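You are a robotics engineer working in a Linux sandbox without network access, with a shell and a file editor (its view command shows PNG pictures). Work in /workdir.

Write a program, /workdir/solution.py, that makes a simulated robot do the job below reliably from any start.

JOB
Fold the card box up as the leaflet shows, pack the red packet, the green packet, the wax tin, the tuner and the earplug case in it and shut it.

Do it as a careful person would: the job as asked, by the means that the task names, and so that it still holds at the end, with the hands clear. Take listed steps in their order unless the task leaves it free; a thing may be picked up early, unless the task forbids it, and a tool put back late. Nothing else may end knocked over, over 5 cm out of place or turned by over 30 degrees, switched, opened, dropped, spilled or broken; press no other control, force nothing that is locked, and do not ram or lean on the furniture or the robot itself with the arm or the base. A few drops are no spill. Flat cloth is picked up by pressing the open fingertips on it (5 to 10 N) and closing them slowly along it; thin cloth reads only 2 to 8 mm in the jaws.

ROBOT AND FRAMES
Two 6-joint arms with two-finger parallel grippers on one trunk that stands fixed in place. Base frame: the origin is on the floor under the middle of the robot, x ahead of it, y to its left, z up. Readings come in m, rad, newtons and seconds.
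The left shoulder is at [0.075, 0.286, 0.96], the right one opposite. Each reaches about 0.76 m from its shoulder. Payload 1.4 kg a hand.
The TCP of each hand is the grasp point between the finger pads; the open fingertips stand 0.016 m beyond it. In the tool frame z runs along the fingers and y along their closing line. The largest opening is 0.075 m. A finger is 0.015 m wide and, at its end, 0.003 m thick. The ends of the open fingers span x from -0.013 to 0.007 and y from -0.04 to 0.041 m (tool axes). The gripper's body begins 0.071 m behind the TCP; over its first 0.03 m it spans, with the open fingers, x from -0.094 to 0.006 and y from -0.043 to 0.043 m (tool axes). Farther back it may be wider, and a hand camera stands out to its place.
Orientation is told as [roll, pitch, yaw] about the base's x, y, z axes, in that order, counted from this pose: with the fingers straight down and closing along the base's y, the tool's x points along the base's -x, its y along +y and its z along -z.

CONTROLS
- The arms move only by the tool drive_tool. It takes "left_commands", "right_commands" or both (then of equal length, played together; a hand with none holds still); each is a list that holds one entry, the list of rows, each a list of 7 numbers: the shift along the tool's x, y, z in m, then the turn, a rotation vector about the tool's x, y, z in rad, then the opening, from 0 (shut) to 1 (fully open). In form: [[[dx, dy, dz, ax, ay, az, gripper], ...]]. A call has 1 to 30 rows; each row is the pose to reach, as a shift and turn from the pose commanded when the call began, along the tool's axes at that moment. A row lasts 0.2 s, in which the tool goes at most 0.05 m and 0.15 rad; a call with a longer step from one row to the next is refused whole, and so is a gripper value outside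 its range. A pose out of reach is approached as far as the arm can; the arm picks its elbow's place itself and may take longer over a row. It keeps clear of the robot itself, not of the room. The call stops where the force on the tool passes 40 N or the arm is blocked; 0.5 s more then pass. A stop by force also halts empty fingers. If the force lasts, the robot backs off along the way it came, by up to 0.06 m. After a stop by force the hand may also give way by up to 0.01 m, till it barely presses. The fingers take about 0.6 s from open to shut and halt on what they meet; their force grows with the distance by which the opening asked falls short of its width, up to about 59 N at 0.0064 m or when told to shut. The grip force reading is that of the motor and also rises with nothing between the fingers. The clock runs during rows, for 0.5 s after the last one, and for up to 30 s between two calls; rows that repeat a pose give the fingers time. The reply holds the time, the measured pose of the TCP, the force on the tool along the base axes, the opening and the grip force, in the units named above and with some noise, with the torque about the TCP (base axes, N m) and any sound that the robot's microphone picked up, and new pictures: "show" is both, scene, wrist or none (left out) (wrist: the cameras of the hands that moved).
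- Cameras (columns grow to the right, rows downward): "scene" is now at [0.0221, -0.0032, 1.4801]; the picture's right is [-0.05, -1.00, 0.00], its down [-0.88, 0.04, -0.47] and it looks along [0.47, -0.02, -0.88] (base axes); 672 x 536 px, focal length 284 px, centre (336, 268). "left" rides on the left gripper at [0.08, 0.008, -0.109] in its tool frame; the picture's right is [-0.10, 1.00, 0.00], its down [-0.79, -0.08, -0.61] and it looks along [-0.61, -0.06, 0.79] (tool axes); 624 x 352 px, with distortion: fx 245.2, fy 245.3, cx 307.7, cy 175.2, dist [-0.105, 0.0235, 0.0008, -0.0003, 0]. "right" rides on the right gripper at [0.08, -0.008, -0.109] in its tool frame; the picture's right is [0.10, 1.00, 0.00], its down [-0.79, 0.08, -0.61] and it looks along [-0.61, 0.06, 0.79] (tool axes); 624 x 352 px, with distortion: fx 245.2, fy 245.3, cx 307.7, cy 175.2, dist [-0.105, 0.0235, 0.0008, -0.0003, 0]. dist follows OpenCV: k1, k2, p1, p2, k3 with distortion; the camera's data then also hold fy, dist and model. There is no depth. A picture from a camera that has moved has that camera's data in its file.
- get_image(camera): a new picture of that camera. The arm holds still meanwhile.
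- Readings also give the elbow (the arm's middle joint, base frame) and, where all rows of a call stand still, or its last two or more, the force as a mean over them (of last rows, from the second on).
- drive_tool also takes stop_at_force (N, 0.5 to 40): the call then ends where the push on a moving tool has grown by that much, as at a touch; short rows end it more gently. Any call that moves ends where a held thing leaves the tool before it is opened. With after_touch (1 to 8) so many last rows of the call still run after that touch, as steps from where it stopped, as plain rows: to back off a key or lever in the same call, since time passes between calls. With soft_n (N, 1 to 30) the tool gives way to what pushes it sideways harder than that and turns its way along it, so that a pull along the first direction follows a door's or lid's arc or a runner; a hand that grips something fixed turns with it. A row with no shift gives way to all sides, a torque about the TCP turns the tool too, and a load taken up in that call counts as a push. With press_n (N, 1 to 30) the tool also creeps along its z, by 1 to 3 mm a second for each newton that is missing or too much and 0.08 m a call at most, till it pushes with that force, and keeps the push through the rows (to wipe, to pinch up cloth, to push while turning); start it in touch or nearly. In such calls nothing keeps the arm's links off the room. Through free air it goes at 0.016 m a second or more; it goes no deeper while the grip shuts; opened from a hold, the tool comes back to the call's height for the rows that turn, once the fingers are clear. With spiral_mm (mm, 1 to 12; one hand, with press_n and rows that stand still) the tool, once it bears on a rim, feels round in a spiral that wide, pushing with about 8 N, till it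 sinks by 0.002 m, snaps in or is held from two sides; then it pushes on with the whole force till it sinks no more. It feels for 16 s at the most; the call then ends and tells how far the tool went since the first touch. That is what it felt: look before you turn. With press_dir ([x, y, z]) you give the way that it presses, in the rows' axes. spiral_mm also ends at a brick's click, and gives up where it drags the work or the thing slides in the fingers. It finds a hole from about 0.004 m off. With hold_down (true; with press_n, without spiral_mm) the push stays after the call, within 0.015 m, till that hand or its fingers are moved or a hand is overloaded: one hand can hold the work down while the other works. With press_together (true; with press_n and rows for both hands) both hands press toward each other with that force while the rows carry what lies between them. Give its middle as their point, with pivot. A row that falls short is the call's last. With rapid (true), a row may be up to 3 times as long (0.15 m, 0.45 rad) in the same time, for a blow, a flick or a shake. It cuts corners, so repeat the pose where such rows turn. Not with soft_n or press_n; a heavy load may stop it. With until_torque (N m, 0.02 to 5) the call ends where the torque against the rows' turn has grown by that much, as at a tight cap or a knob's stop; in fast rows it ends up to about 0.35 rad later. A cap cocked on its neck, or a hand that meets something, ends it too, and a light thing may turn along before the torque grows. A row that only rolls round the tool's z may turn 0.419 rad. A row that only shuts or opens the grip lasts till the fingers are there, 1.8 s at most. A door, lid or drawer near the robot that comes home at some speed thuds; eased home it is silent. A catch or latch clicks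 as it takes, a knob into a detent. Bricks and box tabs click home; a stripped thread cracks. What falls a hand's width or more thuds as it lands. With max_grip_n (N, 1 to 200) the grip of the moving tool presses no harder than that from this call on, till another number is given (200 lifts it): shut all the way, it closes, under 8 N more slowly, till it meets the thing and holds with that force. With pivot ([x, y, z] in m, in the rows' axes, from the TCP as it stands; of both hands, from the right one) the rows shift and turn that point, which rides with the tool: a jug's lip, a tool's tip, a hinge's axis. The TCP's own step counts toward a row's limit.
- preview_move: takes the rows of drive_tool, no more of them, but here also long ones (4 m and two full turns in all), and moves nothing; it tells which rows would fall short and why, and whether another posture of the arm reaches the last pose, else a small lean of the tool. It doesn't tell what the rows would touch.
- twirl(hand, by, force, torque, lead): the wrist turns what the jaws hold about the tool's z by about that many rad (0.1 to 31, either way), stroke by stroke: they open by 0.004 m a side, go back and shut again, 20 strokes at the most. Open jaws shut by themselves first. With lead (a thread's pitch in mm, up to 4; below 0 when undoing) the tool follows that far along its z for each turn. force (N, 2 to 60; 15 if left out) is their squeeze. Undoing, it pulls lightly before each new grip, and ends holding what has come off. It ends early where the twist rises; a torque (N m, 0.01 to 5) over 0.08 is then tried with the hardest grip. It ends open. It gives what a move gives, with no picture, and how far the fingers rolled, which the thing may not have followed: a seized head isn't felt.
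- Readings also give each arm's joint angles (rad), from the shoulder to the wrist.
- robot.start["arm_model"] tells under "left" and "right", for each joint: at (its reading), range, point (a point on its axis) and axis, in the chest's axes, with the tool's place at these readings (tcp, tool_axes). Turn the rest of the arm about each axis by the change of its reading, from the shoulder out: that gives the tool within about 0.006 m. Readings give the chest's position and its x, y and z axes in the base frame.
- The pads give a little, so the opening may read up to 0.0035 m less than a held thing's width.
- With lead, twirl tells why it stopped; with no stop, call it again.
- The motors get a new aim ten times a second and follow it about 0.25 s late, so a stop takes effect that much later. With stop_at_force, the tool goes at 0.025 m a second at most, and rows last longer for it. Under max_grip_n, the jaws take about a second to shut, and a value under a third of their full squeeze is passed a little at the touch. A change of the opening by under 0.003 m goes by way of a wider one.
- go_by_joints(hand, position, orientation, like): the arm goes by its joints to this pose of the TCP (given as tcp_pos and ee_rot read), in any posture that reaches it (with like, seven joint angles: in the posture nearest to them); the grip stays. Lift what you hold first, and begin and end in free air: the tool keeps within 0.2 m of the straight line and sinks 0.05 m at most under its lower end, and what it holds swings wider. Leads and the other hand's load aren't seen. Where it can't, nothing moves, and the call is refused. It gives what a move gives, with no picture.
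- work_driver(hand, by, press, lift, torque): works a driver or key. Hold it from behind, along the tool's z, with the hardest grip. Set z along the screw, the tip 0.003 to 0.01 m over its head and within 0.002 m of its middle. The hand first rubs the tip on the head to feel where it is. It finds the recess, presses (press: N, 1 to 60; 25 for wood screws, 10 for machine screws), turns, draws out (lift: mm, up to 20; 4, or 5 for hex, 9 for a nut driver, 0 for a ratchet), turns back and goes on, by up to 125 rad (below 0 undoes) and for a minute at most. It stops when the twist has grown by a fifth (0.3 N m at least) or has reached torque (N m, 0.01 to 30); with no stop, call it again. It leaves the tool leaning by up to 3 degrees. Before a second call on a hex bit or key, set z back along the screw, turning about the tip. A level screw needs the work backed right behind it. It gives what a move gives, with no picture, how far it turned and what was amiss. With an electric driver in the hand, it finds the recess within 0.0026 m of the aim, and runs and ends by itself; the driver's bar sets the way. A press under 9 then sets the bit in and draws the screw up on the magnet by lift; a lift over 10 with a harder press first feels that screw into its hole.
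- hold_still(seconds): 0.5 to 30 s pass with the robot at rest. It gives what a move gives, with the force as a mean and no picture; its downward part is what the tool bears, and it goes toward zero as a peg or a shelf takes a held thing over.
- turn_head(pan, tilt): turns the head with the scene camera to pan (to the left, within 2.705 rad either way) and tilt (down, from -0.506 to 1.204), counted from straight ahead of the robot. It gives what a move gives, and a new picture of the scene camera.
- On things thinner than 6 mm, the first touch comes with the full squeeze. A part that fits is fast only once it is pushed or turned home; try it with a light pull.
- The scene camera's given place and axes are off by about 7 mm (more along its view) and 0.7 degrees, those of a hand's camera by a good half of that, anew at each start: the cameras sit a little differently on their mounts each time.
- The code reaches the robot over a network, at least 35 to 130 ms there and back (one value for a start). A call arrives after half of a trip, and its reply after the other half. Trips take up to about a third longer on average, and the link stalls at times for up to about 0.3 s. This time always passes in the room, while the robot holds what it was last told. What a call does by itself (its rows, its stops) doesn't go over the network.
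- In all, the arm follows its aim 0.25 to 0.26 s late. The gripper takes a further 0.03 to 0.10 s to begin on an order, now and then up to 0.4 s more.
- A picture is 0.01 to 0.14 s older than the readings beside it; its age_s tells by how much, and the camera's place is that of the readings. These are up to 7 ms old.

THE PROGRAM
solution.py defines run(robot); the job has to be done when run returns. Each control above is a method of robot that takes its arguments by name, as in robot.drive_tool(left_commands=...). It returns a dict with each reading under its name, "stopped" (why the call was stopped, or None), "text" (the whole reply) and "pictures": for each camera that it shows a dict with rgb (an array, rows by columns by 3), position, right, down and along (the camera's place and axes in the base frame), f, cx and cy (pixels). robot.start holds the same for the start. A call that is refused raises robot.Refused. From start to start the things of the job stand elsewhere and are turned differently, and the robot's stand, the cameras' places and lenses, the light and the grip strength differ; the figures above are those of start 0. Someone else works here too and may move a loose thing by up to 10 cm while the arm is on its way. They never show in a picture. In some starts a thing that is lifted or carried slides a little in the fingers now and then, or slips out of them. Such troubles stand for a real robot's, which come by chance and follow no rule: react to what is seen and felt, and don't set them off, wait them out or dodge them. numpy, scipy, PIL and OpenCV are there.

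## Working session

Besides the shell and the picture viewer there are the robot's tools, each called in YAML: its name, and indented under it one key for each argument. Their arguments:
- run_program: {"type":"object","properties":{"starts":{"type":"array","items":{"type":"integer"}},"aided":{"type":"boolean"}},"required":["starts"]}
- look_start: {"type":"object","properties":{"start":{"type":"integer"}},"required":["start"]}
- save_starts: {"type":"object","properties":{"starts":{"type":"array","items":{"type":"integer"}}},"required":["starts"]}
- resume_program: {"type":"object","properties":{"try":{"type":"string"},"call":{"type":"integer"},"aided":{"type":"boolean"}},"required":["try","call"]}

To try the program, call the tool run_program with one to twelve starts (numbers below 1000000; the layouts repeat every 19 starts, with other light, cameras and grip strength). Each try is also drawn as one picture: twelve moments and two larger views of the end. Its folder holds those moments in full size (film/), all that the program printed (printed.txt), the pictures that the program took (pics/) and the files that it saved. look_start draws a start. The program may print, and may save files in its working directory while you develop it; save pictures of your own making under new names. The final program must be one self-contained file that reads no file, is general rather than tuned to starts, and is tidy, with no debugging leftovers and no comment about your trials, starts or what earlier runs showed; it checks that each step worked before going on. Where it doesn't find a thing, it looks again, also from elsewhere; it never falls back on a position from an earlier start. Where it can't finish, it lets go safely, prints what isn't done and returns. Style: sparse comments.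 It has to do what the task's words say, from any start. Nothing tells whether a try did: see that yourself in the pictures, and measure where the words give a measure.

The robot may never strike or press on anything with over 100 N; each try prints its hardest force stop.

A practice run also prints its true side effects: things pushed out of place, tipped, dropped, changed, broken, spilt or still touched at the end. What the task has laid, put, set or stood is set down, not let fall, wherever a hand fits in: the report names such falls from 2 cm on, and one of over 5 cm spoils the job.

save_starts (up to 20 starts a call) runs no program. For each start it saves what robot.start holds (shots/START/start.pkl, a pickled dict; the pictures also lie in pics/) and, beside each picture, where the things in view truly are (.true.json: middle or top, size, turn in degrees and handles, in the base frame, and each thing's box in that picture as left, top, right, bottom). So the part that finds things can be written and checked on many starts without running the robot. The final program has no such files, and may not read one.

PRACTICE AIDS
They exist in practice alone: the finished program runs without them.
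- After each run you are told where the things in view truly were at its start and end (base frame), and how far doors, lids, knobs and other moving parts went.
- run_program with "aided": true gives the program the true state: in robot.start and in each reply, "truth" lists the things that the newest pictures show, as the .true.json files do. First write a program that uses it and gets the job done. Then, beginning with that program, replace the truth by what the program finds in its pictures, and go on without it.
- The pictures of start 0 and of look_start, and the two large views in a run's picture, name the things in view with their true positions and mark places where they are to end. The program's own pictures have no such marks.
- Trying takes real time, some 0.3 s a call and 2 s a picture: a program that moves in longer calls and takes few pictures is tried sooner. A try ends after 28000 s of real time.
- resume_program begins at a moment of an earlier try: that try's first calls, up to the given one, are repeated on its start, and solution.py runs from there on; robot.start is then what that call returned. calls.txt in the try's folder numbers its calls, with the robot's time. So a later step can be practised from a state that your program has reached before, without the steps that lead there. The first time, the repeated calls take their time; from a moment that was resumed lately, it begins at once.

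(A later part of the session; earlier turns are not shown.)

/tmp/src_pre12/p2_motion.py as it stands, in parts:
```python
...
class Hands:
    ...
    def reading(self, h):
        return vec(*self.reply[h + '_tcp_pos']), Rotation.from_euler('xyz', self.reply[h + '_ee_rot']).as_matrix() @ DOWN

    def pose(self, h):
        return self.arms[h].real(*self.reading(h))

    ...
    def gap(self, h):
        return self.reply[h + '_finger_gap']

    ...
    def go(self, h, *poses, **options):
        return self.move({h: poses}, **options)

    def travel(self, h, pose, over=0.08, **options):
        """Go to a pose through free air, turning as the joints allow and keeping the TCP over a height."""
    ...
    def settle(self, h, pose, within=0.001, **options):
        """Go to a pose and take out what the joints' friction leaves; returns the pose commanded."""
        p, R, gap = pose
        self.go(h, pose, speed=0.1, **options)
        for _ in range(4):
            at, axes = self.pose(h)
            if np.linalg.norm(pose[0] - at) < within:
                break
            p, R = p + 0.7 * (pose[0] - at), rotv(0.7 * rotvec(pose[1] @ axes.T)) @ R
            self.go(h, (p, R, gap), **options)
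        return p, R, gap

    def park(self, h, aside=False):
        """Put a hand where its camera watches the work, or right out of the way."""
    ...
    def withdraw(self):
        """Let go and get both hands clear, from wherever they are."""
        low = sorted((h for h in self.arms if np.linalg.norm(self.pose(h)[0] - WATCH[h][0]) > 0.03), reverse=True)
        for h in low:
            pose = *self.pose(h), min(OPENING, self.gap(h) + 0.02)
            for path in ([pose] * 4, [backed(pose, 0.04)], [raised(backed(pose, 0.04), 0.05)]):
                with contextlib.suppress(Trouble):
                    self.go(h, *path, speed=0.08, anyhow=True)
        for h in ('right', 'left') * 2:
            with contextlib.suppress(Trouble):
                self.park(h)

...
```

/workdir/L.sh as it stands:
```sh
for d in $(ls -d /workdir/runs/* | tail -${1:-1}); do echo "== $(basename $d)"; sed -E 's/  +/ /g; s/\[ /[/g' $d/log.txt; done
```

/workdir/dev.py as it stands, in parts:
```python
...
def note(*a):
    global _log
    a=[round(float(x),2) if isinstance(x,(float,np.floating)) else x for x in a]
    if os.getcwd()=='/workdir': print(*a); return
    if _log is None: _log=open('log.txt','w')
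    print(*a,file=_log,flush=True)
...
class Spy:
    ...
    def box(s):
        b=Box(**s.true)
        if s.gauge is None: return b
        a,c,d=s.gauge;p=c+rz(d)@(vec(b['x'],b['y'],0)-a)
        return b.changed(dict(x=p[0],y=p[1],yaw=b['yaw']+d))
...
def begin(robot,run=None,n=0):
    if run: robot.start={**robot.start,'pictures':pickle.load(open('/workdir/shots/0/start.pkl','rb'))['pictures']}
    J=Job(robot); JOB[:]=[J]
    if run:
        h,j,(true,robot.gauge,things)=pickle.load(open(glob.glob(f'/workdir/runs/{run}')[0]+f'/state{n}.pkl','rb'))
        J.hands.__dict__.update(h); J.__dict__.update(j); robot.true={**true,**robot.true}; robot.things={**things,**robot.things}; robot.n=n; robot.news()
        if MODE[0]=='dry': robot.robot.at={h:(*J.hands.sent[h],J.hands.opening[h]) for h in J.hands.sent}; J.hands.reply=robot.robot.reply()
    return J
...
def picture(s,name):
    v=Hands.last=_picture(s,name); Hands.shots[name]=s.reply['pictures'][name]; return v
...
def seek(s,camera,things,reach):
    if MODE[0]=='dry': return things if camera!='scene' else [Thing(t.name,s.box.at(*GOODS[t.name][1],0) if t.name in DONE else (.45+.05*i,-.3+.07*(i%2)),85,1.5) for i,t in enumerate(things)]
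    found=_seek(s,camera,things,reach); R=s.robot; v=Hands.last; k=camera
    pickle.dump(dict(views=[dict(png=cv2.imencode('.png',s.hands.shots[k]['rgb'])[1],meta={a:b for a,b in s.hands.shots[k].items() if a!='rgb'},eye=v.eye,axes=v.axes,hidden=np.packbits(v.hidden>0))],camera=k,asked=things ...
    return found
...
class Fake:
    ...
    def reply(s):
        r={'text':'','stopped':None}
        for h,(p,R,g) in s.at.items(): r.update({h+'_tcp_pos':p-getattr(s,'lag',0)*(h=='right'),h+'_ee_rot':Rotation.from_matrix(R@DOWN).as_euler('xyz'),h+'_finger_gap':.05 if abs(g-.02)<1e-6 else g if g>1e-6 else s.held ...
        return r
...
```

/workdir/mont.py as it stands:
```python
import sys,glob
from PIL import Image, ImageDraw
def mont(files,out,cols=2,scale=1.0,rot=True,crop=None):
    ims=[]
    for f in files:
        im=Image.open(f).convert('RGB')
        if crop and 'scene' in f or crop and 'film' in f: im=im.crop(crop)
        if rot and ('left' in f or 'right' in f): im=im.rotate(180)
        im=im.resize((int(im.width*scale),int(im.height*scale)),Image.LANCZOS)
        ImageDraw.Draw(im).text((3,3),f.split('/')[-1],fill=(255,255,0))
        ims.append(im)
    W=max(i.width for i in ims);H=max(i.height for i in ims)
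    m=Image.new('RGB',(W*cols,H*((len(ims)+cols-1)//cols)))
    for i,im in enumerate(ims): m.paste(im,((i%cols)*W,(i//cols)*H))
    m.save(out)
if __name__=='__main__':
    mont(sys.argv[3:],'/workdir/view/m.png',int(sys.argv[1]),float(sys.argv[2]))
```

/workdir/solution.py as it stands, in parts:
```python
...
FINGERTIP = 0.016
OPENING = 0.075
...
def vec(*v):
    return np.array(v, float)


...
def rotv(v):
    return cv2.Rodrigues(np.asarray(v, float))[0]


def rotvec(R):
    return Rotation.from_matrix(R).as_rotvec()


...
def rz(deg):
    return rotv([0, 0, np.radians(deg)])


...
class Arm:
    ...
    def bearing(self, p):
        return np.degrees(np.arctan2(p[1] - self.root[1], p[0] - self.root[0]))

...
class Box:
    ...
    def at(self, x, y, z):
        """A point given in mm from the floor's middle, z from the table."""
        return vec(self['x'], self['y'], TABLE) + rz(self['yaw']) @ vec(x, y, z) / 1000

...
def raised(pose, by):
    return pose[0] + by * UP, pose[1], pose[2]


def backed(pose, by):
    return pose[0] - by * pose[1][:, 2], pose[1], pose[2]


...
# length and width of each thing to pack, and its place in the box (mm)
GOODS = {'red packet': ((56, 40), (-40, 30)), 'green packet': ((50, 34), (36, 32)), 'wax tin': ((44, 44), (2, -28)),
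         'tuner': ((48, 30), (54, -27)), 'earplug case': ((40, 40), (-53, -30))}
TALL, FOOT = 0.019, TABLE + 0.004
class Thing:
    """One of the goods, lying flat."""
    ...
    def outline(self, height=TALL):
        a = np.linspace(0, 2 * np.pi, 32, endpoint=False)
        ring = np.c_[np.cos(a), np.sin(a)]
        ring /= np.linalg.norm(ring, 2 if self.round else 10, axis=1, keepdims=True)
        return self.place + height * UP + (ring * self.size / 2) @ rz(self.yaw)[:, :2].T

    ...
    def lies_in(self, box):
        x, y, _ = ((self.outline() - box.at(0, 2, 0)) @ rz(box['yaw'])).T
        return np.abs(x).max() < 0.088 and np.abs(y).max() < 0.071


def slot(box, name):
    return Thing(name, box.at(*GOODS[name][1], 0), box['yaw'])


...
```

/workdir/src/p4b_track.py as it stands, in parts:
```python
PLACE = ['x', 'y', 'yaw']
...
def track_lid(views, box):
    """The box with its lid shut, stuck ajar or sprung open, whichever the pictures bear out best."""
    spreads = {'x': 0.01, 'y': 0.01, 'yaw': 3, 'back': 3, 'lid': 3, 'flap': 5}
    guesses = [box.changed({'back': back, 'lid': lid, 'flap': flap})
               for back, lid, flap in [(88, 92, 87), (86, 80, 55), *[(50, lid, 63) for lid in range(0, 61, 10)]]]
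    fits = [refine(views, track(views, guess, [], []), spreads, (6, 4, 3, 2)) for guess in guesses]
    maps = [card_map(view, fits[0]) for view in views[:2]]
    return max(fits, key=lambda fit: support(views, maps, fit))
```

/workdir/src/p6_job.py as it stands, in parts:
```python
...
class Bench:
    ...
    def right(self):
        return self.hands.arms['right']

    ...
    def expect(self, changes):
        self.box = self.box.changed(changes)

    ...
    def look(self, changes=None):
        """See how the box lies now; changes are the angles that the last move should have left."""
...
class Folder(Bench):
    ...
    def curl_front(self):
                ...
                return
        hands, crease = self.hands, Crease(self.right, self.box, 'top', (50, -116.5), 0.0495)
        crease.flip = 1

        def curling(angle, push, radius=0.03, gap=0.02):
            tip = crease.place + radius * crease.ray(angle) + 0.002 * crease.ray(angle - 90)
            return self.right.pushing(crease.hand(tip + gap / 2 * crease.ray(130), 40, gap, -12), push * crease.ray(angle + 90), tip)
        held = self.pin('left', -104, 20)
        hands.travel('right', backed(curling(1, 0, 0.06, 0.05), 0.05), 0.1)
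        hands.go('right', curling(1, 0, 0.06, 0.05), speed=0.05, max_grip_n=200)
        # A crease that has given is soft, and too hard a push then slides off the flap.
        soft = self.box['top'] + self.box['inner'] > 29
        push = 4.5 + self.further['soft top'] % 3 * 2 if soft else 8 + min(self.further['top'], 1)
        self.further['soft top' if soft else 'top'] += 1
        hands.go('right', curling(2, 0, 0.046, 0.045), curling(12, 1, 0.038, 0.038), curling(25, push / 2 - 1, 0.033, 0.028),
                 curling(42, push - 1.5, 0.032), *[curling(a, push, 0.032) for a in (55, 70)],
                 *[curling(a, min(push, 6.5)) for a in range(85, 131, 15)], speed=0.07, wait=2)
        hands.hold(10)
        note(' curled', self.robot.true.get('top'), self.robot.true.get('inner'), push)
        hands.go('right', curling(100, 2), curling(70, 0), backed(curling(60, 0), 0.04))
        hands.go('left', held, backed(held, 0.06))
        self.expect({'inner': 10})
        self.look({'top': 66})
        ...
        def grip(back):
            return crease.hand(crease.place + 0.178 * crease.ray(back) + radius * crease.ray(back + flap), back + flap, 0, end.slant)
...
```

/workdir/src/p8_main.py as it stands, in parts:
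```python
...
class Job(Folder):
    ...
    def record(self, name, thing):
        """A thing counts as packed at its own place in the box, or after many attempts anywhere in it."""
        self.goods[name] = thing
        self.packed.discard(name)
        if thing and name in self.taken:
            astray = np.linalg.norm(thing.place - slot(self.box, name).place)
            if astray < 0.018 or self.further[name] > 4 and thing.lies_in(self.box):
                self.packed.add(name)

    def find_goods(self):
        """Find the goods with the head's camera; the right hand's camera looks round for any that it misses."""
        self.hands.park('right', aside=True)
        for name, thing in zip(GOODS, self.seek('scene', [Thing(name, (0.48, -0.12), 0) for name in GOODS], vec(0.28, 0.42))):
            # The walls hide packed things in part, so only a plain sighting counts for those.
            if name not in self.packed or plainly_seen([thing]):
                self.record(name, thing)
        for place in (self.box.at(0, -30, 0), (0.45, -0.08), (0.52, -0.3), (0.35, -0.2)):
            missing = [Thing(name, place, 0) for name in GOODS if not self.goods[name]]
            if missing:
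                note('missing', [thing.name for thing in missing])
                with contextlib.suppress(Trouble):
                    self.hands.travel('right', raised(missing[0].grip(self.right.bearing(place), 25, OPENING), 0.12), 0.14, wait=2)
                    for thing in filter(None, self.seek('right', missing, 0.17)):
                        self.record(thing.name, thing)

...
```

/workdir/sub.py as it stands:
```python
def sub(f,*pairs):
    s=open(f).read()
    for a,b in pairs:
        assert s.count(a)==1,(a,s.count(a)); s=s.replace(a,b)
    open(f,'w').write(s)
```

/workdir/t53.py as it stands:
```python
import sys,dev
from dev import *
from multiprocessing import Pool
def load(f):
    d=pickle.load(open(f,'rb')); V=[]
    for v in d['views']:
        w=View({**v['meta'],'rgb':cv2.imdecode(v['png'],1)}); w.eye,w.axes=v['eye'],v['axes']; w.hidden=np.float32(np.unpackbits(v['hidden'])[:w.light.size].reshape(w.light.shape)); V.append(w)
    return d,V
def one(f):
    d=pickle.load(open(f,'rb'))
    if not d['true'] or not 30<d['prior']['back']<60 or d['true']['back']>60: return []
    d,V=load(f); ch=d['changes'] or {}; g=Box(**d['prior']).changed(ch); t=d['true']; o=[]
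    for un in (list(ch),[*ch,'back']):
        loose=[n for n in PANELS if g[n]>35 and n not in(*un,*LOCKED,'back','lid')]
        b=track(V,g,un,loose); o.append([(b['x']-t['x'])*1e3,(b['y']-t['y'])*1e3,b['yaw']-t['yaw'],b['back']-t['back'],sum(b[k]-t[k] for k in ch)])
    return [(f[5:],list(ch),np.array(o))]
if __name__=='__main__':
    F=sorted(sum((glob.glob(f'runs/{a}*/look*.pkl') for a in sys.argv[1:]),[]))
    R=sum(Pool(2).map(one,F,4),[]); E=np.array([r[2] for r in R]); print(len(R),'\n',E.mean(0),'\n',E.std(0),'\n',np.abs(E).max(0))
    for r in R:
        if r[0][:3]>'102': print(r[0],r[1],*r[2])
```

```bash
cd /workdir && python mont.py 2 1.2 runs/110_start517/pics/{617_right,622_right,649_right,669_right,695_right,721_right}.png
```

```text
(no output)
```

View /workdir/view/m.png

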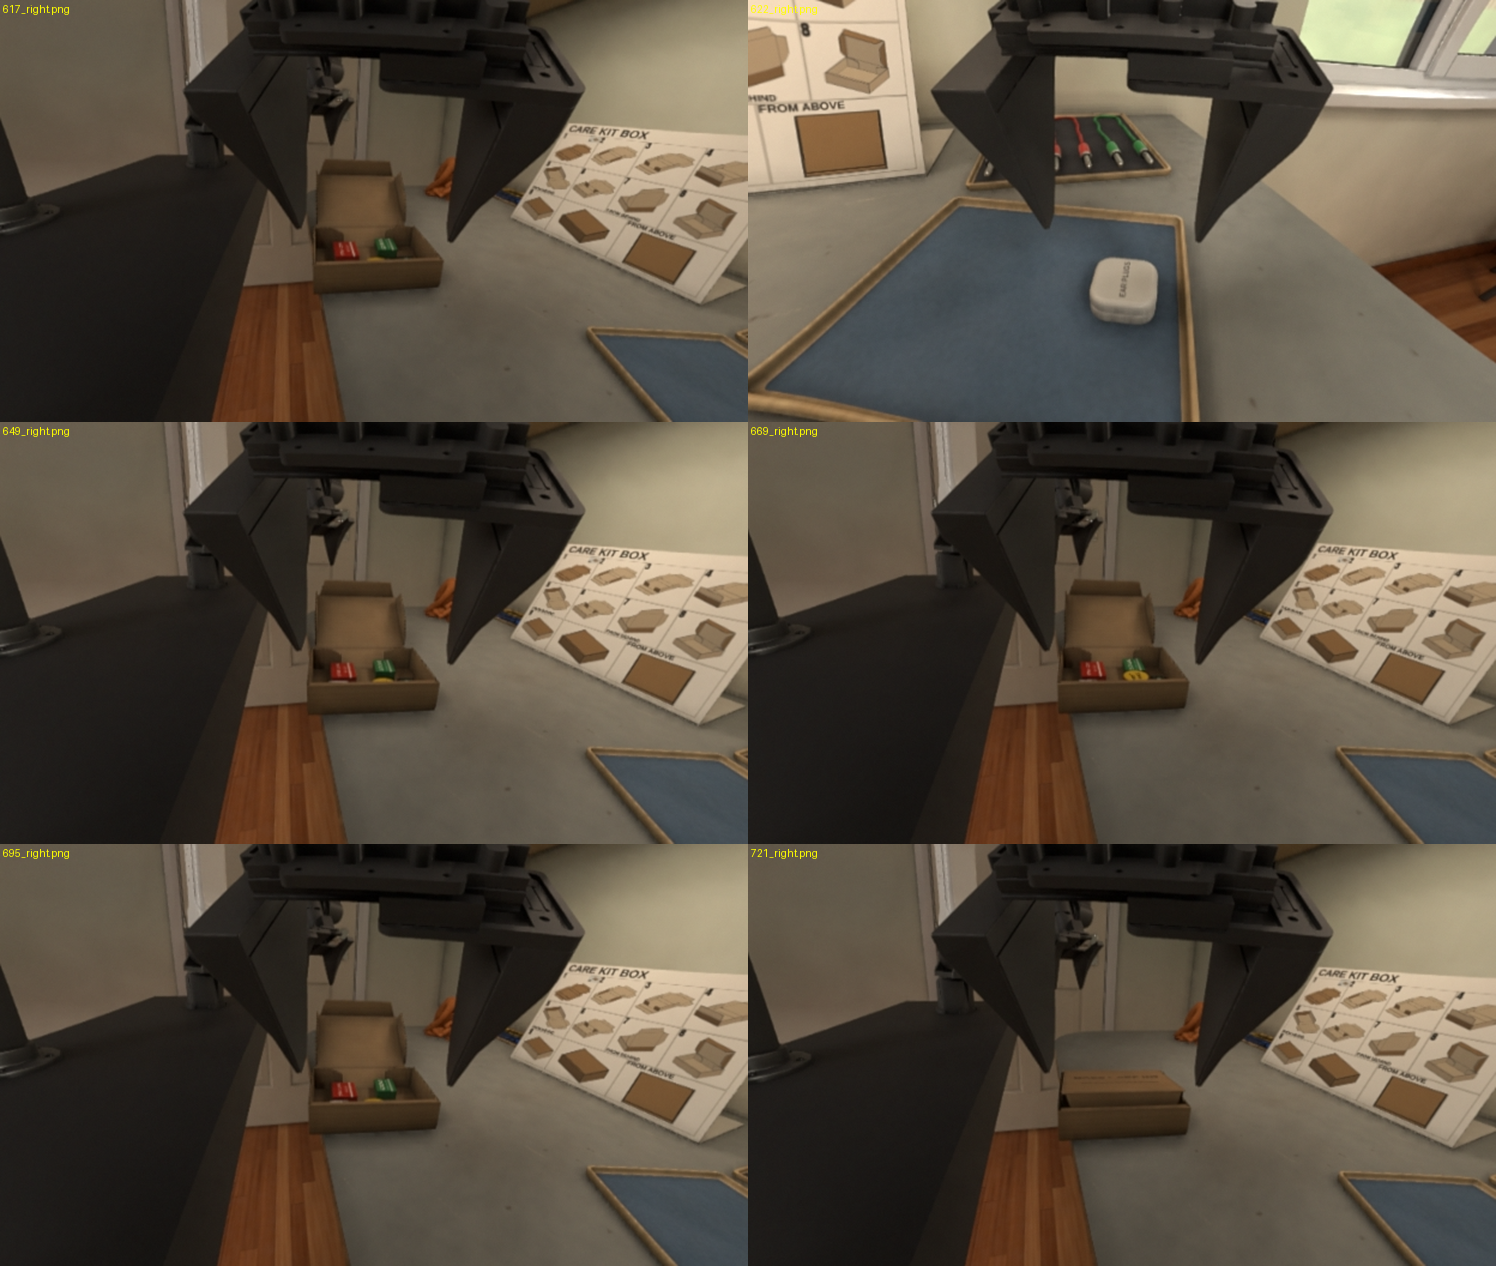

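```bash
cd /workdir && for r in 111_start515 111_start517; do grep -A1 curl_front runs/$r/trace.txt | grep curl_front | cut -c1-170; done; echo; for d in runs/10[3-8]*; do [ -f $d/trace.txt ] && echo $(basename $d) && grep curl_front $d/trace.txt | sed -n 1,3p | cut -c1-120; done
```

```text
214 curl_front:299 r(39,-201,51) e(-1,-3,0) F(-1,-0,2) g49.7/0 
215 curl_front:300 r(51,-160,24) e(1,1,4) F(-2,-3,4) g49.7/0 
216 curl_front:305 r(51,-93,36) e(16,-4,13) F(0,-7,5) g20.3/0 rfe=79 top=118 inner=16 lfe=79
218 curl_front:310 r(40,-158,56) e(-1,-1,-4) F(1,4,-3) g20.3/0 rfe=75 top=70 inner=8 lfe=76
219 curl_front:311 l(-15,-66,47) e(-0,-2,-2) F(-1,-1,-1) g0.2/2 
190 curl_front:299 r(39,-200,50) e(-1,-2,-1) F(0,-2,2) g49.9/0 
191 curl_front:300 r(51,-161,22) e(1,-1,2) F(-1,-5,3) g49.9/0 
192 curl_front:305 r(42,-81,48) e(11,8,28) F(-1,-5,6) g19.9/0 top=114 inner=18
194 curl_front:310 r(41,-156,56) e(-1,1,-3) F(1,4,-1) g19.9/0 top=63 inner=7
195 curl_front:311 l(-16,-65,48) e(-1,-1,-1) F(-0,-1,-0) g0.0/40 

103_start212
104_start401
227 curl_front:292 r(40,-200,51) e(0,-2,0) F(-1,-3,3) g50.2/0 
228 curl_front:293 r(52,-160,23) e(2,0,3) F(-1,-5,3) g50.2/0 
229 curl_front:298 r(49,-88,43) e(15,1,20) F(-0,-5,4) g19.7/0 rfe=76 inner=19 top=111
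104_start405
198 curl_front:292 r(39,-200,52) e(-0,-2,1) F(-1,-2,4) g49.9/0 
199 curl_front:293 r(51,-161,24) e(1,-0,4) F(-2,-3,2) g49.9/0 
200 curl_front:298 r(48,-82,51) e(17,6,31) F(-1,-8,7) g20.0/0 top=99 inner=29 rfe=74
104_start406
187 curl_front:292 r(39,-200,53) e(-0,-2,2) F(-1,-3,2) g50.3/0 
188 curl_front:293 r(51,-160,23) e(1,-0,4) F(-1,-5,4) g50.0/0 
189 curl_front:298 r(49,-82,47) e(17,6,25) F(0,-4,5) g20.6/0 rfe=77 top=103 inner=30 lfe=77
104_start411
176 curl_front:292 r(38,-200,50) e(-2,-2,-1) F(-1,-3,2) g50.0/0 
177 curl_front:293 r(50,-162,23) e(-0,-1,4) F(-0,-2,2) g50.0/0 
178 curl_front:298 r(45,-79,52) e(12,9,30) F(-1,-8,6) g19.7/0 rfe=77 top=114 inner=16 lfe=77
104_start413
188 curl_front:292 r(38,-198,51) e(-2,-0,-0) F(-0,-4,3) g49.7/0 
189 curl_front:293 r(50,-160,23) e(0,1,3) F(-2,-5,4) g49.7/0 
190 curl_front:298 r(48,-89,40) e(16,-0,19) F(1,-5,3) g19.4/0 rfe=78 top=112 inner=20 lfe=78
104_start415
208 curl_front:292 r(41,-200,51) e(1,-2,0) F(1,-2,3) g50.3/0 
209 curl_front:293 r(51,-160,22) e(1,0,3) F(-1,-5,4) g50.3/0 
210 curl_front:298 r(51,-90,39) e(17,-1,17) F(-1,-6,5) g19.8/0 lfe=77 inner=18 top=112 rfe=77
105_start413
106_start413
107_start413
108_start413
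```

```bash
cd /workdir && cat runs/110_start51[456]/printed.txt; grep -h "passed its limit" runs/09*/printed.txt runs/10[0-8]*/printed.txt | cut -c1-110 | sort | uniq -c | sort -rn | head -20
```

```text
bending the top of the front wall: stopped in row 6 (right hand): the force on the tool passed its limit at 40 N (the readings are from after the stop); the commanded pose is now the measured one
The box is folded, packed and shut.
bending the top of the front wall: stopped in row 6 (right hand): the force on the tool passed its limit at 40 N (the readings are from after the stop); the commanded pose is now the measured one
The box is folded, packed and shut.
bending the top of the front wall: stopped in row 2 (right hand): the force on the tool passed its limit at 40 N (the readings are from after the stop); the commanded pose is now the measured one
The box is folded, packed and shut.
      4 bending the top of the front wall: stopped in row 2 (right hand): the force on the tool passed its limit at 40
      2 locking the front wall: stopped in row 2 (left hand): the force on the tool passed its limit at 40 N (the read
      2 folding the right side: stopped in row 3 (left hand): the force on the tool passed its limit at 40 N (the read
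      1 folding the right front ear: stopped in row 12 (left hand): the force on the tool passed its limit at 40 N (th
      1 folding the left side: stopped in row 3 (left hand): the force on the tool passed its limit at 40 N (the readi
      1 folding the left front ear: stopped in row 8 (left hand): the force on the tool passed its limit at 40 N (the 
      1 bending the top of the front wall: stopped in row 6 (right hand): the force on the tool passed its limit at 40
```

```bash
cd /workdir && cat > t58.py <<'E'
import dev,glob,pickle,re,numpy as np
for d in sorted(glob.glob('runs/09[5-9]*')+glob.glob('runs/1*')):
    try: L=[l for l in open(d+'/log.txt') if re.match(r'@\d+ bending',l)]
    except FileNotFoundError: continue
    if not L: continue
    n=int(L[0].split()[0][1:])
    for f in sorted(glob.glob(d+'/look*.pkl')):
        if int(f[-7:-4])>n:
            k=pickle.load(open(f,'rb'))
            if k['changes']=={'top':10} and k['true']:
                t=k['true']; print(d[5:],round(t['front']),round(t['top']),round(t['inner']),round(7*np.sin(np.radians(t['top']))+42.5*np.sin(np.radians(t['top']+t['inner'])),1),end=' | ')
E
python t58.py
```

```text
095_start38 0 9 4 10.4 | 097_start59 0 2 -1 0.7 | 097_start59 0 2 -1 1.5 | 097_start59 0 4 10 10.6 | 097_start62 0 9 5 11.1 | 097_start63 0 7 6 10.4 | 097_start64 0 8 5 10.4 | 097_start65 0 8 5 10.9 | 097_start69 0 8 3 9.3 | 097_start70 0 8 5 10.4 | 097_start72 0 6 7 10.9 | 097_start74 0 8 5 10.9 | 097_start77 0 9 5 11.2 | 099_start200 0 10 0 8.5 | 099_start21 0 10 2 9.8 | 099_start211 0 8 5 10.4 | 099_start40 0 9 4 10.6 | 101_start204 0 6 8 10.9 | 101_start209 0 8 4 10.1 | 101_start21 0 8 5 11.0 | 101_start210 0 8 5 11.0 | 101_start211 0 9 5 11.3 | 101_start212 0 8 5 10.8 | 101_start213 0 8 5 10.9 | 101_start215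 0 8 5 10.1 | 101_start217 0 4 11 11.5 | 104_start401 0 8 5 10.7 | 104_start405 0 4 12 11.5 | 104_start406 0 3 11 10.8 | 104_start411 0 8 5 11.1 | 104_start413 0 6 6 9.9 | 104_start415 0 8 6 11.2 | 111_start515 0 8 5 10.7 | 111_start517 0 8 6 10.5 | 
```

```bash
cd /workdir && cat > t59.py <<'E'
import glob,re,collections,numpy as np
C=collections.Counter(); leans=collections.defaultdict(list); errs=collections.defaultdict(list)
for f in sorted(glob.glob('runs/08[3-9]*/log.txt')+glob.glob('runs/09*/log.txt')+glob.glob('runs/1*/log.txt')):
    last=None
    for l in open(f):
        m=re.match(r'\s+(red p|green|wax t|tuner|earpl) .*\[([^\[]*)\]$',l)
        if m: last=(m[1],[float(x) for x in m[2].split(',')])
        if l.startswith('  grip') and last:
            n,p=last; C[n,p[1],round(p[4]/45)*45]+=1; leans[n].append((int(p[3]),int(p[5])))
        m=re.match(r'\s+seen \[(.*?)\] (\S+) true \[(.*?)\] (\S+)',l)
        if m and last: errs[last[0]].append([*map(float,m[1].split()),float(m[2]),*map(float,m[3].split()),float(m[4])])
for k in sorted(C): print(k,C[k])
for k in leans: print(k,sorted(collections.Counter(leans[k]).items()))
np.set_printoptions(precision=1,suppress=True)
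for k,v in errs.items():
    v=np.array(v); print(k,len(v),'true mean',v[:,3:5].mean(0),'min',v[:,3:5].min(0),'max',v[:,3:5].max(0),'plain',(v[:,2]>0).sum(),'seen-true',(v[:,:2]-v[:,3:5])[v[:,2]>0].min(0),(v[:,:2]-v[:,3:5])[v[:,2]>0].max(0))
E
python t59.py
```

```text
('earpl', 0.04, 90) 43
('green', 0.034, 90) 43
('green', 0.05, 90) 1
('red p', 0.04, 90) 44
('tuner', 0.03, 0) 1
('tuner', 0.03, 90) 44
('wax t', 0.044, 90) 43
red p [((10, 10), 32), ((15, 15), 9), ((25, 25), 2), ((30, 30), 1)]
green [((10, 10), 1), ((15, 15), 4), ((20, 20), 32), ((25, 25), 4), ((45, 45), 3)]
wax t [((0, 0), 24), ((5, 5), 14), ((10, 10), 2), ((15, 15), 3)]
tuner [((0, 0), 1), ((5, 5), 2), ((10, 10), 19), ((15, 15), 4), ((20, 20), 7), ((25, 25), 5), ((30, 30), 3), ((35, 35), 4)]
earpl [((0, 0), 21), ((5, 5), 1), ((10, 10), 7), ((15, 15), 4), ((20, 20), 10)]
red p 43 true mean [-38.5  27. ] min [-41.   23.4] max [-35.   30.5] plain 36 seen-true [-2.2 -1.2] [1.5 2.6]
green 43 true mean [37.3 28.5] min [35.  23.6] max [39.5 31.7] plain 36 seen-true [-1.9 -1. ] [1.6 2.5]
wax t 43 true mean [  3.5 -29.2] min [  0. -32.] max [  5.9 -26.1] plain 36 seen-true [-2.1 -1.9] [1.4 2.5]
tuner 43 true mean [ 55.  -27.9] min [ 52.6 -32.2] max [ 57.4 -23.2] plain 3 seen-true [-2.4 -1.9] [-1.4 -0.3]
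earpl 43 true mean [-51.1 -30.8] min [-53.3 -33.9] max [-49.1 -27.7] plain 36 seen-true [-3.4 -2. ] [1.3 2.7]
```

```bash
cd /workdir && grep -H "^packing" runs/*/printed.txt | cut -c6-170; echo; grep -H "  put " runs/*/log.txt | awk -F'[][]' '{split($2,a," "); if (a[3]>2.5 || a[1]^2+a[2]^2>9) print}' | cut -c6-100
```

```text
077_start0/printed.txt:packing the tuner: it is not between the fingers
077_start0/printed.txt:packing the tuner: the tuner is out of reach
077_start0/printed.txt:packing the tuner: the tuner is out of reach
077_start0/printed.txt:packing the tuner: the tuner is out of reach
077_start0/printed.txt:packing the tuner: the tuner is out of reach
077_start0/printed.txt:packing the tuner: it is not to be seen
077_start0/printed.txt:packing the tuner: the tuner is out of reach
077_start10/printed.txt:packing the tuner: the tuner is out of reach
077_start10/printed.txt:packing the tuner: it is not between the fingers
077_start10/printed.txt:packing the tuner: the tuner is out of reach
077_start10/printed.txt:packing the tuner: the tuner is out of reach
077_start10/printed.txt:packing the tuner: the tuner is out of reach
077_start10/printed.txt:packing the tuner: the tuner is out of reach
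077_start10/printed.txt:packing the tuner: the tuner is out of reach
077_start14/printed.txt:packing the red packet: stopped in row 9 (right hand): the held thing left the tool; the commanded pose is now the measured one
077_start14/printed.txt:packing the tuner: it does not stay in one place
077_start14/printed.txt:packing the tuner: the tuner is out of reach
077_start14/printed.txt:packing the tuner: it does not stay in one place
077_start14/printed.txt:packing the tuner: the tuner is out of reach
077_start14/printed.txt:packing the tuner: the tuner is out of reach
077_start14/printed.txt:packing the tuner: it is not between the fingers
077_start14/printed.txt:packing the earplug case: stopped in row 1 (right hand): the force on the tool passed its limit at 40 N (the readings are from after the stop
077_start14/printed.txt:packing the green packet: it is not to be seen
077_start14/printed.txt:packing the green packet: it is not to be seen
077_start14/printed.txt:packing the green packet: it is not to be seen
077_start14/printed.txt:packing the green packet: it is not to be seen
077_start14/printed.txt:packing the green packet: it is not to be seen
077_start14/printed.txt:packing the green packet: it is not to be seen
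077_start14/printed.txt:packing the green packet: it is not to be seen
077_start14/printed.txt:packing the green packet: it is not to be seen
077_start16/printed.txt:packing the tuner: it is not to be seen
077_start16/printed.txt:packing the tuner: it is not to be seen
077_start16/printed.txt:packing the tuner: it is not between the fingers
077_start16/printed.txt:packing the tuner: it is not to be seen
077_start16/printed.txt:packing the tuner: it is not to be seen
077_start16/printed.txt:packing the tuner: it is not to be seen
077_start16/printed.txt:packing the tuner: it is not to be seen
077_start16/printed.txt:packing the tuner: it is not to be seen
077_start2/printed.txt:packing the tuner: it is not between the fingers
077_start2/printed.txt:packing the tuner: it is not between the fingers
077_start2/printed.txt:packing the tuner: it is not to be seen
077_start2/printed.txt:packing the tuner: it is not between the fingers
077_start2/printed.txt:packing the tuner: it does not stay in one place
077_start2/printed.txt:packing the tuner: it does not stay in one place
077_start2/printed.txt:packing the tuner: stopped in row 1 (right hand): the force on the tool passed its limit at 44 N (the readings are from after the stop); the c
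080_start11/printed.txt:packing the tuner: the tuner is out of reach
080_start11/printed.txt:packing the tuner: the tuner is out of reach
080_start11/printed.txt:packing the tuner: the tuner is out of reach
080_start11/printed.txt:packing the tuner: the tuner is out of reach
080_start11/printed.txt:packing the tuner: the tuner is out of reach
080_start11/printed.txt:packing the tuner: the tuner is out of reach
080_start11/printed.txt:packing the tuner: the tuner is out of reach
080_start18/printed.txt:packing the tuner: the tuner is out of reach
080_start18/printed.txt:packing the tuner: the tuner is out of reach
080_start18/printed.txt:packing the tuner: the tuner is out of reach
080_start18/printed.txt:packing the tuner: the tuner is out of reach
080_start18/printed.txt:packing the tuner: the tuner is out of reach
080_start18/printed.txt:packing the tuner: the tuner is out of reach
080_start18/printed.txt:packing the tuner: the tuner is out of reach
080_start9/printed.txt:packing the tuner: it is not to be seen
080_start9/printed.txt:packing the tuner: it is not to be seen
080_start9/printed.txt:packing the tuner: it is not to be seen
080_start9/printed.txt:packing the tuner: it is not to be seen
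080_start9/printed.txt:packing the tuner: it is not to be seen
080_start9/printed.txt:packing the tuner: it is not to be seen
080_start9/printed.txt:packing the tuner: it is not to be seen
083_start24/printed.txt:packing the green packet: it is not between the fingers
083_start32/printed.txt:packing the tuner: it is not between the fingers
088_start48/printed.txt:packing the red packet: stopped in row 1 (right hand): the held thing left the tool; the commanded pose is now the measured one
088_start48/printed.txt:packing the tuner: stopped in row 30 (right hand): the held thing left the tool; the commanded pose is now the measured one
088_start54/printed.txt:packing the earplug case: it does not stay in one place
098_start204/printed.txt:packing the tuner: it is not to be seen
098_start204/printed.txt:packing the tuner: it is not between the fingers
098_start204/printed.txt:packing the tuner: it is not to be seen
101_start212/printed.txt:packing the tuner: it is not to be seen
102_start304/printed.txt:packing the wax tin: it is not between the fingers
109_start505/printed.txt:packing the green packet: it is not to be seen
110_start517/printed.txt:packing the earplug case: stopped in row 1 (right hand): the force on the tool passed its limit at 40 N (the readings are from after the sto
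110_start517/printed.txt:packing the wax tin: it is not between the fingers

077_start0/log.txt:  put 29.2 [2.2 2.7 1.9]
077_start14/log.txt:  put 39.7 [ 0.2  1.6 14.4]
079_start4/log.txt:  put 29.5 [ 6.7 10.5  3.1]
```

```bash
cd /workdir && grep -h "| seen" runs/1*/log.txt | cut -c1-110; grep -h " > " runs/10[14]*/log.txt runs/111*/log.txt | grep -oE "[lr]be=[0-9]+" | cut -d= -f2 | sort -n | uniq -c | tr '\n' ' '; cat sub.py; cat t56.py; python - <<'E'
import dev,pickle
h,j,(true,g,things)=pickle.load(open('runs/111_start517/state546.pkl','rb'))
for n in dev.GOODS: print(things[n])
print(h['lost'],j['further'],j['packed'])
E
```

```text
  > lbe=89 lid=95 flap=84 | seen 92 92 87 [ 0.5  6.5 -0.1]
  >  | seen 86 81 53 [ 1.9 -0.8 -0.2]
  > back=51 lid=53 | seen 49 53 56 [ 2.  -2.1  0.1]
  > x=363 back=53 | seen 51 55 57 [ 1.8 -1.6  0.1]
  > back=87 lid=95 flap=84 | seen 90 92 87 [2.  1.6 1.7]
  >  | seen 86 81 53 [ 2.4 -0.5 -0.1]
  > back=51 lid=53 | seen 49 53 55 [ 2.  -1.4 -0.2]
  > back=53 | seen 50 57 54 [ 2.4 -1.1  0. ]
  > back=87 lid=96 flap=84 | seen 90 92 87 [ 0.2  4.9 -0.5]
  >  | seen 86 81 53 [ 2.3 -0.7 -0. ]
  > back=50 lid=52 | seen 49 53 56 [ 1.8 -1.4 -0.4]
  > back=87 lid=95 flap=84 | seen 91 92 87 [ 1.5  5.1 -0. ]
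  > back=87 lid=95 flap=84 | seen 90 92 86 [-0.6  4.8  0.1]
  > lbe=89 lid=95 flap=85 | seen 90 92 87 [0.9 5.8 1.1]
      1 85       3 86       6 87       5 88       9 89      13 90       2 91       2 92       3 95       6 96       3 97       2 98       2 99 def sub(f,*pairs):
    s=open(f).read()
    for a,b in pairs:
        assert s.count(a)==1,(a,s.count(a)); s=s.replace(a,b)
    open(f,'w').write(s)
from t53 import *
G=[{'back':88,'lid':92,'flap':87},{'back':86,'lid':80,'flap':55},{'back':52,'lid':52,'flap':62}]
def one(f):
    d=pickle.load(open(f,'rb'))
    if not d['changes'] or d['changes'].get('lid',0)<80: return []
    d,V=load(f); o=[]; B=[]
    for ch in G:
        g=Box(**d['prior']).changed(ch)
        B.append(track(V,g,[],[])); B.append(refine(V,B[-1],{'x':.01,'y':.01,'yaw':3,'back':3,'lid':3,'flap':5},(6,4,3,2)))
    maps=[card_map(v,B[0]) for v in V[:2]]
    S=np.array([support(V,maps,b) for b in B]); t=d['true']
    return [f"{f[5:-4]} {t and [round(t[k]) for k in('back','lid','flap')]} {S[0]:.0f} {(S[1:]-S[0]).round()} {[[round(b[k]) for k in('back','lid','flap')] for b in B[1::2]]}"]
if __name__=='__main__':
    F=sorted(sum((glob.glob(f'runs/{a}*/look*.pkl') for a in sys.argv[1:]),[]))
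    print('\n'.join(sum(Pool(2).map(one,F,4),[])))
{'name': 'red packet', 'centre': [0.299, 0.152, 0.732], 'size': [0.056, 0.04, 0.018], 'yaw': 84.0, 'tilt': 0, 'foot_top_z': [0.723, 0.741]}
{'name': 'green packet', 'centre': [0.376, 0.148, 0.732], 'size': [0.05, 0.034, 0.018], 'yaw': 83.0, 'tilt': 0, 'foot_top_z': [0.723, 0.741]}
{'name': 'wax tin', 'centre': [0.336, 0.094, 0.732], 'size': [0.044, 0.044, 0.018], 'yaw': 94.0, 'tilt': 0, 'foot_top_z': [0.723, 0.741]}
{'name': 'tuner', 'centre': [0.388, 0.091, 0.732], 'size': [0.048, 0.03, 0.018], 'yaw': 83.0, 'tilt': 0, 'foot_top_z': [0.723, 0.741]}
{'name': 'earplug case', 'centre': [0.587, -0.296, 0.734], 'size': [0.04, 0.04, 0.018], 'yaw': -20.0, 'tilt': 0, 'foot_top_z': [0.725, 0.743]}
set() Counter({'right back ear': 12, 'left side': 4, 'right side': 4, 'right front ear': 4, 'left front ear': 4, 'left back ear': 4, 'right wing': 4, 'left wing': 4, 'flap': 4, 'top': 1, 'front': 1, 'red packet': 1, 'green packet': 1, 'wax tin': 1, 'tuner': 1}) {'green packet', 'tuner', 'wax tin', 'red packet'}
```

```bash
cd /workdir && python - <<'E'
from sub import sub
sub('src/p2_motion.py',
("""rotv(0.7 * rotvec(pose[1] @ axes.T)) @ R
""","""rotv(0.7 * rotvec(pose[1] @ axes.T)) @ R
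            p[2] = max(p[2], pose[0][2] - 0.005)
"""),
("min(OPENING, self.gap(h) + 0.02)","np.clip(self.gap(h) + 0.01, 0.023, OPENING)"))
sub('src/p6_job.py',
("backed(curling(1, 0, 0.06, 0.05), 0.05)","backed(curling(3, 0, 0.06, 0.05), 0.05)"),
("'right', curling(1, 0, 0.06, 0.05)","'right', curling(3, 0, 0.06, 0.05)"),
("curling(2, 0, 0.046, 0.045), curling(12, 1,","curling(6, 0, 0.046, 0.045), curling(13, 1,"))
sub('src/p4b_track.py',
("[(88, 92, 87), (86, 80, 55),","[(88, 92, 87), (86, 85, 91), (86, 80, 55),"))
sub('src/p7_goods.py',
("""(-40, 30)), 'green packet': ((50, 34), (36, 32)), 'wax tin': ((44, 44), (2, -28)),
         'tuner': ((48, 30), (54, -27)), 'earplug case': ((40, 40), (-53, -30))}""",
"""(-41, 30)), 'green packet': ((50, 34), (35, 33)), 'wax tin': ((44, 44), (1, -27)),
         'tuner': ((48, 30), (53, -25)), 'earplug case': ((40, 40), (-54, -29))}"""),
("""        x, y, _ = ((self.outline() - box.at(0, 2, 0)) @ rz(box['yaw'])).T
        return np.abs(x).max() < 0.088 and np.abs(y).max() < 0.071
""","""        \"\"\"Whether it is in the box, and clear of where the lid's flap and wings come down.\"\"\"
        x, y, _ = ((self.outline() - box.at(0, 7, 0)) @ rz(box['yaw'])).T
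        return np.abs(x).max() < 0.086 and np.abs(y).max() < 0.066
"""))
sub('src/p8_main.py',
("""        if thing and name in self.taken:
            astray = np.linalg.norm(thing.place - slot(self.box, name).place)
            if astray < 0.018 or self.further[name] > 4 and thing.lies_in(self.box):
                self.packed.add(name)
""","""        if thing and name in self.taken and thing.lies_in(self.box):
            if np.linalg.norm(thing.place - slot(self.box, name).place) < 0.018 or self.further[name] > 4:
                self.packed.add(name)

    def seek_from_above(self, place, things, reach):
        over = Thing(things[0].name, place, 0).grip(self.right.bearing(place), 25, OPENING)
        self.hands.travel('right', raised(over, 0.12), 0.14, wait=2)
        return self.seek('right', things, reach)
"""),
("""                    self.hands.travel('right', raised(missing[0].grip(self.right.bearing(place), 25, OPENING), 0.12), 0.14, wait=2)
                    for thing in filter(None, self.seek('right', missing, 0.17)):
""","""                    for thing in filter(None, self.seek_from_above(place, missing, 0.17)):
"""))
E
cp exp.py exp_whole.py
cat > exp.py <<'E'
from dev import *
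MODE[0]='eye'
def goods(J):
    R=J.robot
    for n in GOODS: note('   true',n,((vec(*R.things[n]['centre'])-vec(R.true['x'],R.true['y'],.732))@rz(R.true['yaw']))*1e3,R.things[n].get('yaw',0)-R.true['yaw'],R.things[n]['tilt'])
def restart(robot):
    J=begin(robot,'111_start517',546); H=J.hands
    H.sent={h:H.reading(h) for h in H.arms}; H.lost=set(H.arms); H.opening['right']=0
    for c in ('scene','right','left'): H.picture(c)
    note(robot.true); note(H.reply['right_wrist_force'],H.gap('right')*1e3); goods(J)
    b=robot.box(); p,R=H.pose('right'); note('tip',(p+R[:,2]*FINGERTIP-b.at(0,0,0))@rz(b['yaw'])*1e3,R[:,2]*100)
    g=H.gap('right')+.007
    H.go('right',(p,R,g),wait=4); H.go('right',raised((p,R,g),.06),speed=.08)
    J.expect(dict(zip(PLACE,b.place))); J.look({}); J.taken=set(GOODS)
    for n in GOODS: J.record(n,Thing(n,slot(J.box,n).place,J.box['yaw']+90))
    J.find_goods(); goods(J); return J
def main(robot):
    J=restart(robot); H=J.hands
    for heading,lean,up,y in ((None,25,.12,-30),(None,35,.09,-20),(85,35,.09,-20),(85,40,.07,-10),(70,40,.11,-10)):
        place=J.box.at(0,y,0)
        try:
            H.travel('right',raised(Thing('tuner',place,0).grip(heading or J.right.bearing(place),lean,OPENING),up),.14,wait=2)
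            for t in J.seek('right',list(J.goods.values()),.035): note(heading,t and (t.name,((t.place-J.box.at(0,0,0))@rz(J.box['yaw']))[:2]*1e3,round(t.yaw-J.box['yaw']),round(float(t.score),2)))
        except Trouble as e: note(e)
    H.park('right')
E
cp stub.py solution.py; cat stub.py
```

```text
import sys, time
sys.path.insert(0,'/workdir')
import dev, exp
def run(robot):
    spy=dev.Spy(robot)
    try: exp.main(spy)
    except Exception as e: dev.note('ERR',dev.trace(e),repr(e))
    dev.note('END',spy.n,'calls',round(time.time()-dev.T0),'s wall',round(time.process_time()),'s cpu')
```

resume_program:
  try: "110_start517"
  call: 594
  aided: true

```text
start 517: the program ran to its end; ended at 1604 s after 25 calls; force stops 0; side effects: none; picture: runs/112_start517/film.png
truly, at the start (base frame, m): card box middle [0.444, 0.169, 0.721], turned -102.0 degrees; red packet middle [0.593, -0.152, 0.734], turned -20.0 degrees; card box inside top [0.446, 0.168, 0.723], turned -102.0 degrees; green packet middle [0.677, -0.182, 0.734], turned -20.0 degrees; wax tin middle [0.568, -0.217, 0.734], turned -20.0 degrees; tuner middle [0.652, -0.247, 0.734], turned -20.0 degrees; earplug case middle [0.587, -0.296, 0.734], turned -20.0 degrees; card box right front ear middle [0.326, 0.077, 0.721], turned to -0.0 degrees (shut 90.0, open 0.0); card box right side middle [0.421, 0.057, 0.721], turned to 0.0 degrees (shut 90.0, open 0.0); card box front wall middle [0.352, 0.188, 0.721], turned to -0.0 degrees (shut 90.0, open 0.0); card box wall top middle [0.326, 0.193, 0.721], turned to -0.0 degrees (shut 90.0, open 0.0); card box inner wall middle [0.302, 0.198, 0.721], turned to 0.0 degrees (shut 90.0, open 0.0); card box right back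 ear middle [0.513, 0.038, 0.721], turned to 0.0 degrees (shut 90.0, open 0.0); card box back wall middle [0.536, 0.15, 0.721], turned to -0.0 degrees (shut 90.0, open 0.0); card box left front ear middle [0.372, 0.3, 0.721], turned to -0.0 degrees (shut 90.0, open 0.0); card box left side middle [0.467, 0.28, 0.721], turned to 0.0 degrees (shut 90.0, open 0.0)
truly, at the end (base frame, m): card box middle [0.336, 0.124, 0.721], turned -5.0 degrees; red packet middle [0.3, 0.157, 0.732], turned 86.0 degrees; card box inside top [0.336, 0.125, 0.723], turned -5.0 degrees; green packet middle [0.374, 0.166, 0.732], turned 82.0 degrees; wax tin middle [0.339, 0.095, 0.732], turned 94.0 degrees; tuner middle [0.388, 0.091, 0.732], turned 84.0 degrees; earplug case middle [0.284, 0.097, 0.732], turned 85.0 degrees; card box lid flap middle [0.353, 0.33, 0.848], turned to 69.1 degrees (shut 90.0, open 0.0); card box left lid wing middle [0.262, 0.282, 0.805], turned to 89.8 degrees (shut 90.0, open 0.0); card box lid middle [0.349, 0.283, 0.79], turned to -0.6 degrees (shut 90.0, open 0.0); card box right lid wing middle [0.435, 0.267, 0.805], turned to 89.3 degrees (shut 90.0, open 0.0); card box back wall middle [0.343, 0.213, 0.736], turned to 38.3 degrees (shut 90.0, open 0.0); card box left back ear middle [0.275, 0.194, 0.744], turned to 96.3 degrees (shut 90.0, open 0.0); card box wall top middle [0.33, 0.055, 0.767], turned to 90.6 degrees (shut 90.0, open 0.0); card box front wall middle [0.33, 0.052, 0.744], turned to 89.3 degrees (shut 90.0, open 0.0); card box inner wall middle [0.331, 0.059, 0.744], turned to 88.5 degrees (shut 90.0, open 0.0)
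truly, parts that move: card box right front ear turns from 90 (shut) to 0 (open) degrees: -0 at the start, -6.4 to 119.9 on the way, 89.6 at the end; card box right side turns from 90 (shut) to 0 (open) degrees: 0 at the start, -0.1 to 138.9 on the way, 89.2 at the end; card box front wall turns from 90 (shut) to 0 (open) degrees: -0 at the start, -0.2 to 93.9 on the way, 89.3 at the end; card box wall top turns from 90 (shut) to 0 (open) degrees: -0 at the start, -0 to 114.9 on the way, 90.6 at the end; card box inner wall turns from 90 (shut) to 0 (open) degrees: 0 at the start, 0 to 109.4 on the way, 88.5 at the end; card box right back ear turns from 90 (shut) to 0 (open) degrees: 0 at the start, -6.6 to 151.3 on the way, 84.6 at the end; card box back wall turns from 90 (shut) to 0 (open) degrees: -0 at the start, -0.6 to 90.2 on the way, 38.3 at the end; card box left front ear turns from 90 (shut) to 0 (open) degrees: -0 at the start, -5.4 to 128.5 on the way, 89.6 at the end
```

```bash
cd /workdir; sh L.sh 1; ls runs/112_start517/pics | grep png | tr '\n' ' '; cat runs/112_start517/trace.txt | head -3 | cut -c1-200
```

```text
== 112_start517
{'x': 0.336, 'y': 0.124, 'yaw': -5.0, 'right front ear': 89.6, 'right side': 89.2, 'front': 89.3, 'top': 90.6, 'inner': 88.5, 'right back ear': 84.6, 'back': 38.3, 'left front ear': 89.6, 'left side': 89.2, 'left back ear': 96.3, 'left wing': 90.4, 'lid': -0.5, 'flap': 69.1, 'right wing': 87.9}
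[-0.7, -1.6, 6.0] 38.9
 true red packet [-38.7 29.7 0. ] 91.0 0
 true green packet [34.2 45.2 0. ] 87.0 0
 true wax tin [5.5 -28.6 0. ] 99.0 0
 true tuner [54.7 -28.3 0. ] 89.0 0
 true earplug case [-49.4 -31.4 0. ] 90.0 0
tip [-49.5 -32. 21.9] [2.5 34. -94. ]
 > rbe=85 !x+3 !top-9 !inner+8
 true red packet [-38.7 29.7 0. ] 91.0 0
 true green packet [34.2 45.2 0. ] 87.0 0
 true wax tin [5.5 -28.6 0. ] 99.0 0
 true tuner [54.7 -28.3 0. ] 89.0 0
 true earplug case [-49.4 -31.4 0. ] 90.0 0
None ('red packet', array([-40.6, 30.7]), 92, 1.76)
None ('green packet', array([32.6, 44.4]), 88, 1.71)
None ('wax tin', array([3.3, -28.6]), 4, 1.69)
None ('tuner', array([49.1, -27.3]), 88, 0.75)
None ('earplug case', array([-52.7, -30.2]), 92, 1.23)
None ('red packet', array([-41.6, 30.6]), 92, 1.66)
None ('green packet', array([30.6, 44.3]), 88, 1.63)
None ('wax tin', array([2.3, -28.7]), 4, 1.37)
None ('tuner', array([52.3, -30.1]), 92, 0.93)
None ('earplug case', array([-53.7, -31.3]), 92, 0.85)
85 ('red packet', array([-40.6, 30.7]), 92, 1.58)
85 ('green packet', array([32.6, 44.4]), 88, 1.58)
85 ('wax tin', array([3.3, -28.6]), 4, 1.27)
85 ('tuner', array([60.9, -23.5]), 176, 0.94)
85 ('earplug case', array([-50.7, -31.1]), 96, 1.0)
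85 ('red packet', array([-39.6, 29.7]), 92, 1.59)
85 ('green packet', array([32.7, 43.4]), 88, 1.49)
85 ('wax tin', array([3.4, -29.6]), 4, 0.93)
85 ('tuner', array([28.8, -6.5]), 84, 0.77)
85 ('earplug case', array([-48.6, -32. ]), 4, 0.69)
70 ('red packet', array([-41.7, 31.6]), 92, 1.69)
70 ('green packet', array([30.6, 45.3]), 88, 1.61)
70 ('wax tin', array([1.3, -28.7]), 4, 1.07)
70 ('tuner', array([49.3, -29.3]), 88, 0.66)
70 None
END 571 calls 1101 s wall 17 s cpu
653_scene.png 654_right.png 655_left.png 662_scene.png 663_right.png 664_left.png 666_scene.png 668_right.png 670_right.png 672_right.png 674_right.png 676_right.png 550 restart:13 r(-49,-28,19) e(1,3,-3) F(0,1,2) g45.9/0 x=336 y=124 yaw=-5 rfe=90 rs=89 front=89 top=91 inner=88 rbe=85 back=38 lfe=90 ls=89 lbe=96 lw=90 flap=69 rw=88
551 restart:13 r(-51,-34,65) e(-1,-3,-17) F(0,-1,-1) g45.9/0 
552 watch:52 r(-55,-289,176) e(3,0,-11) F(1,2,1) g74.8/0 
```

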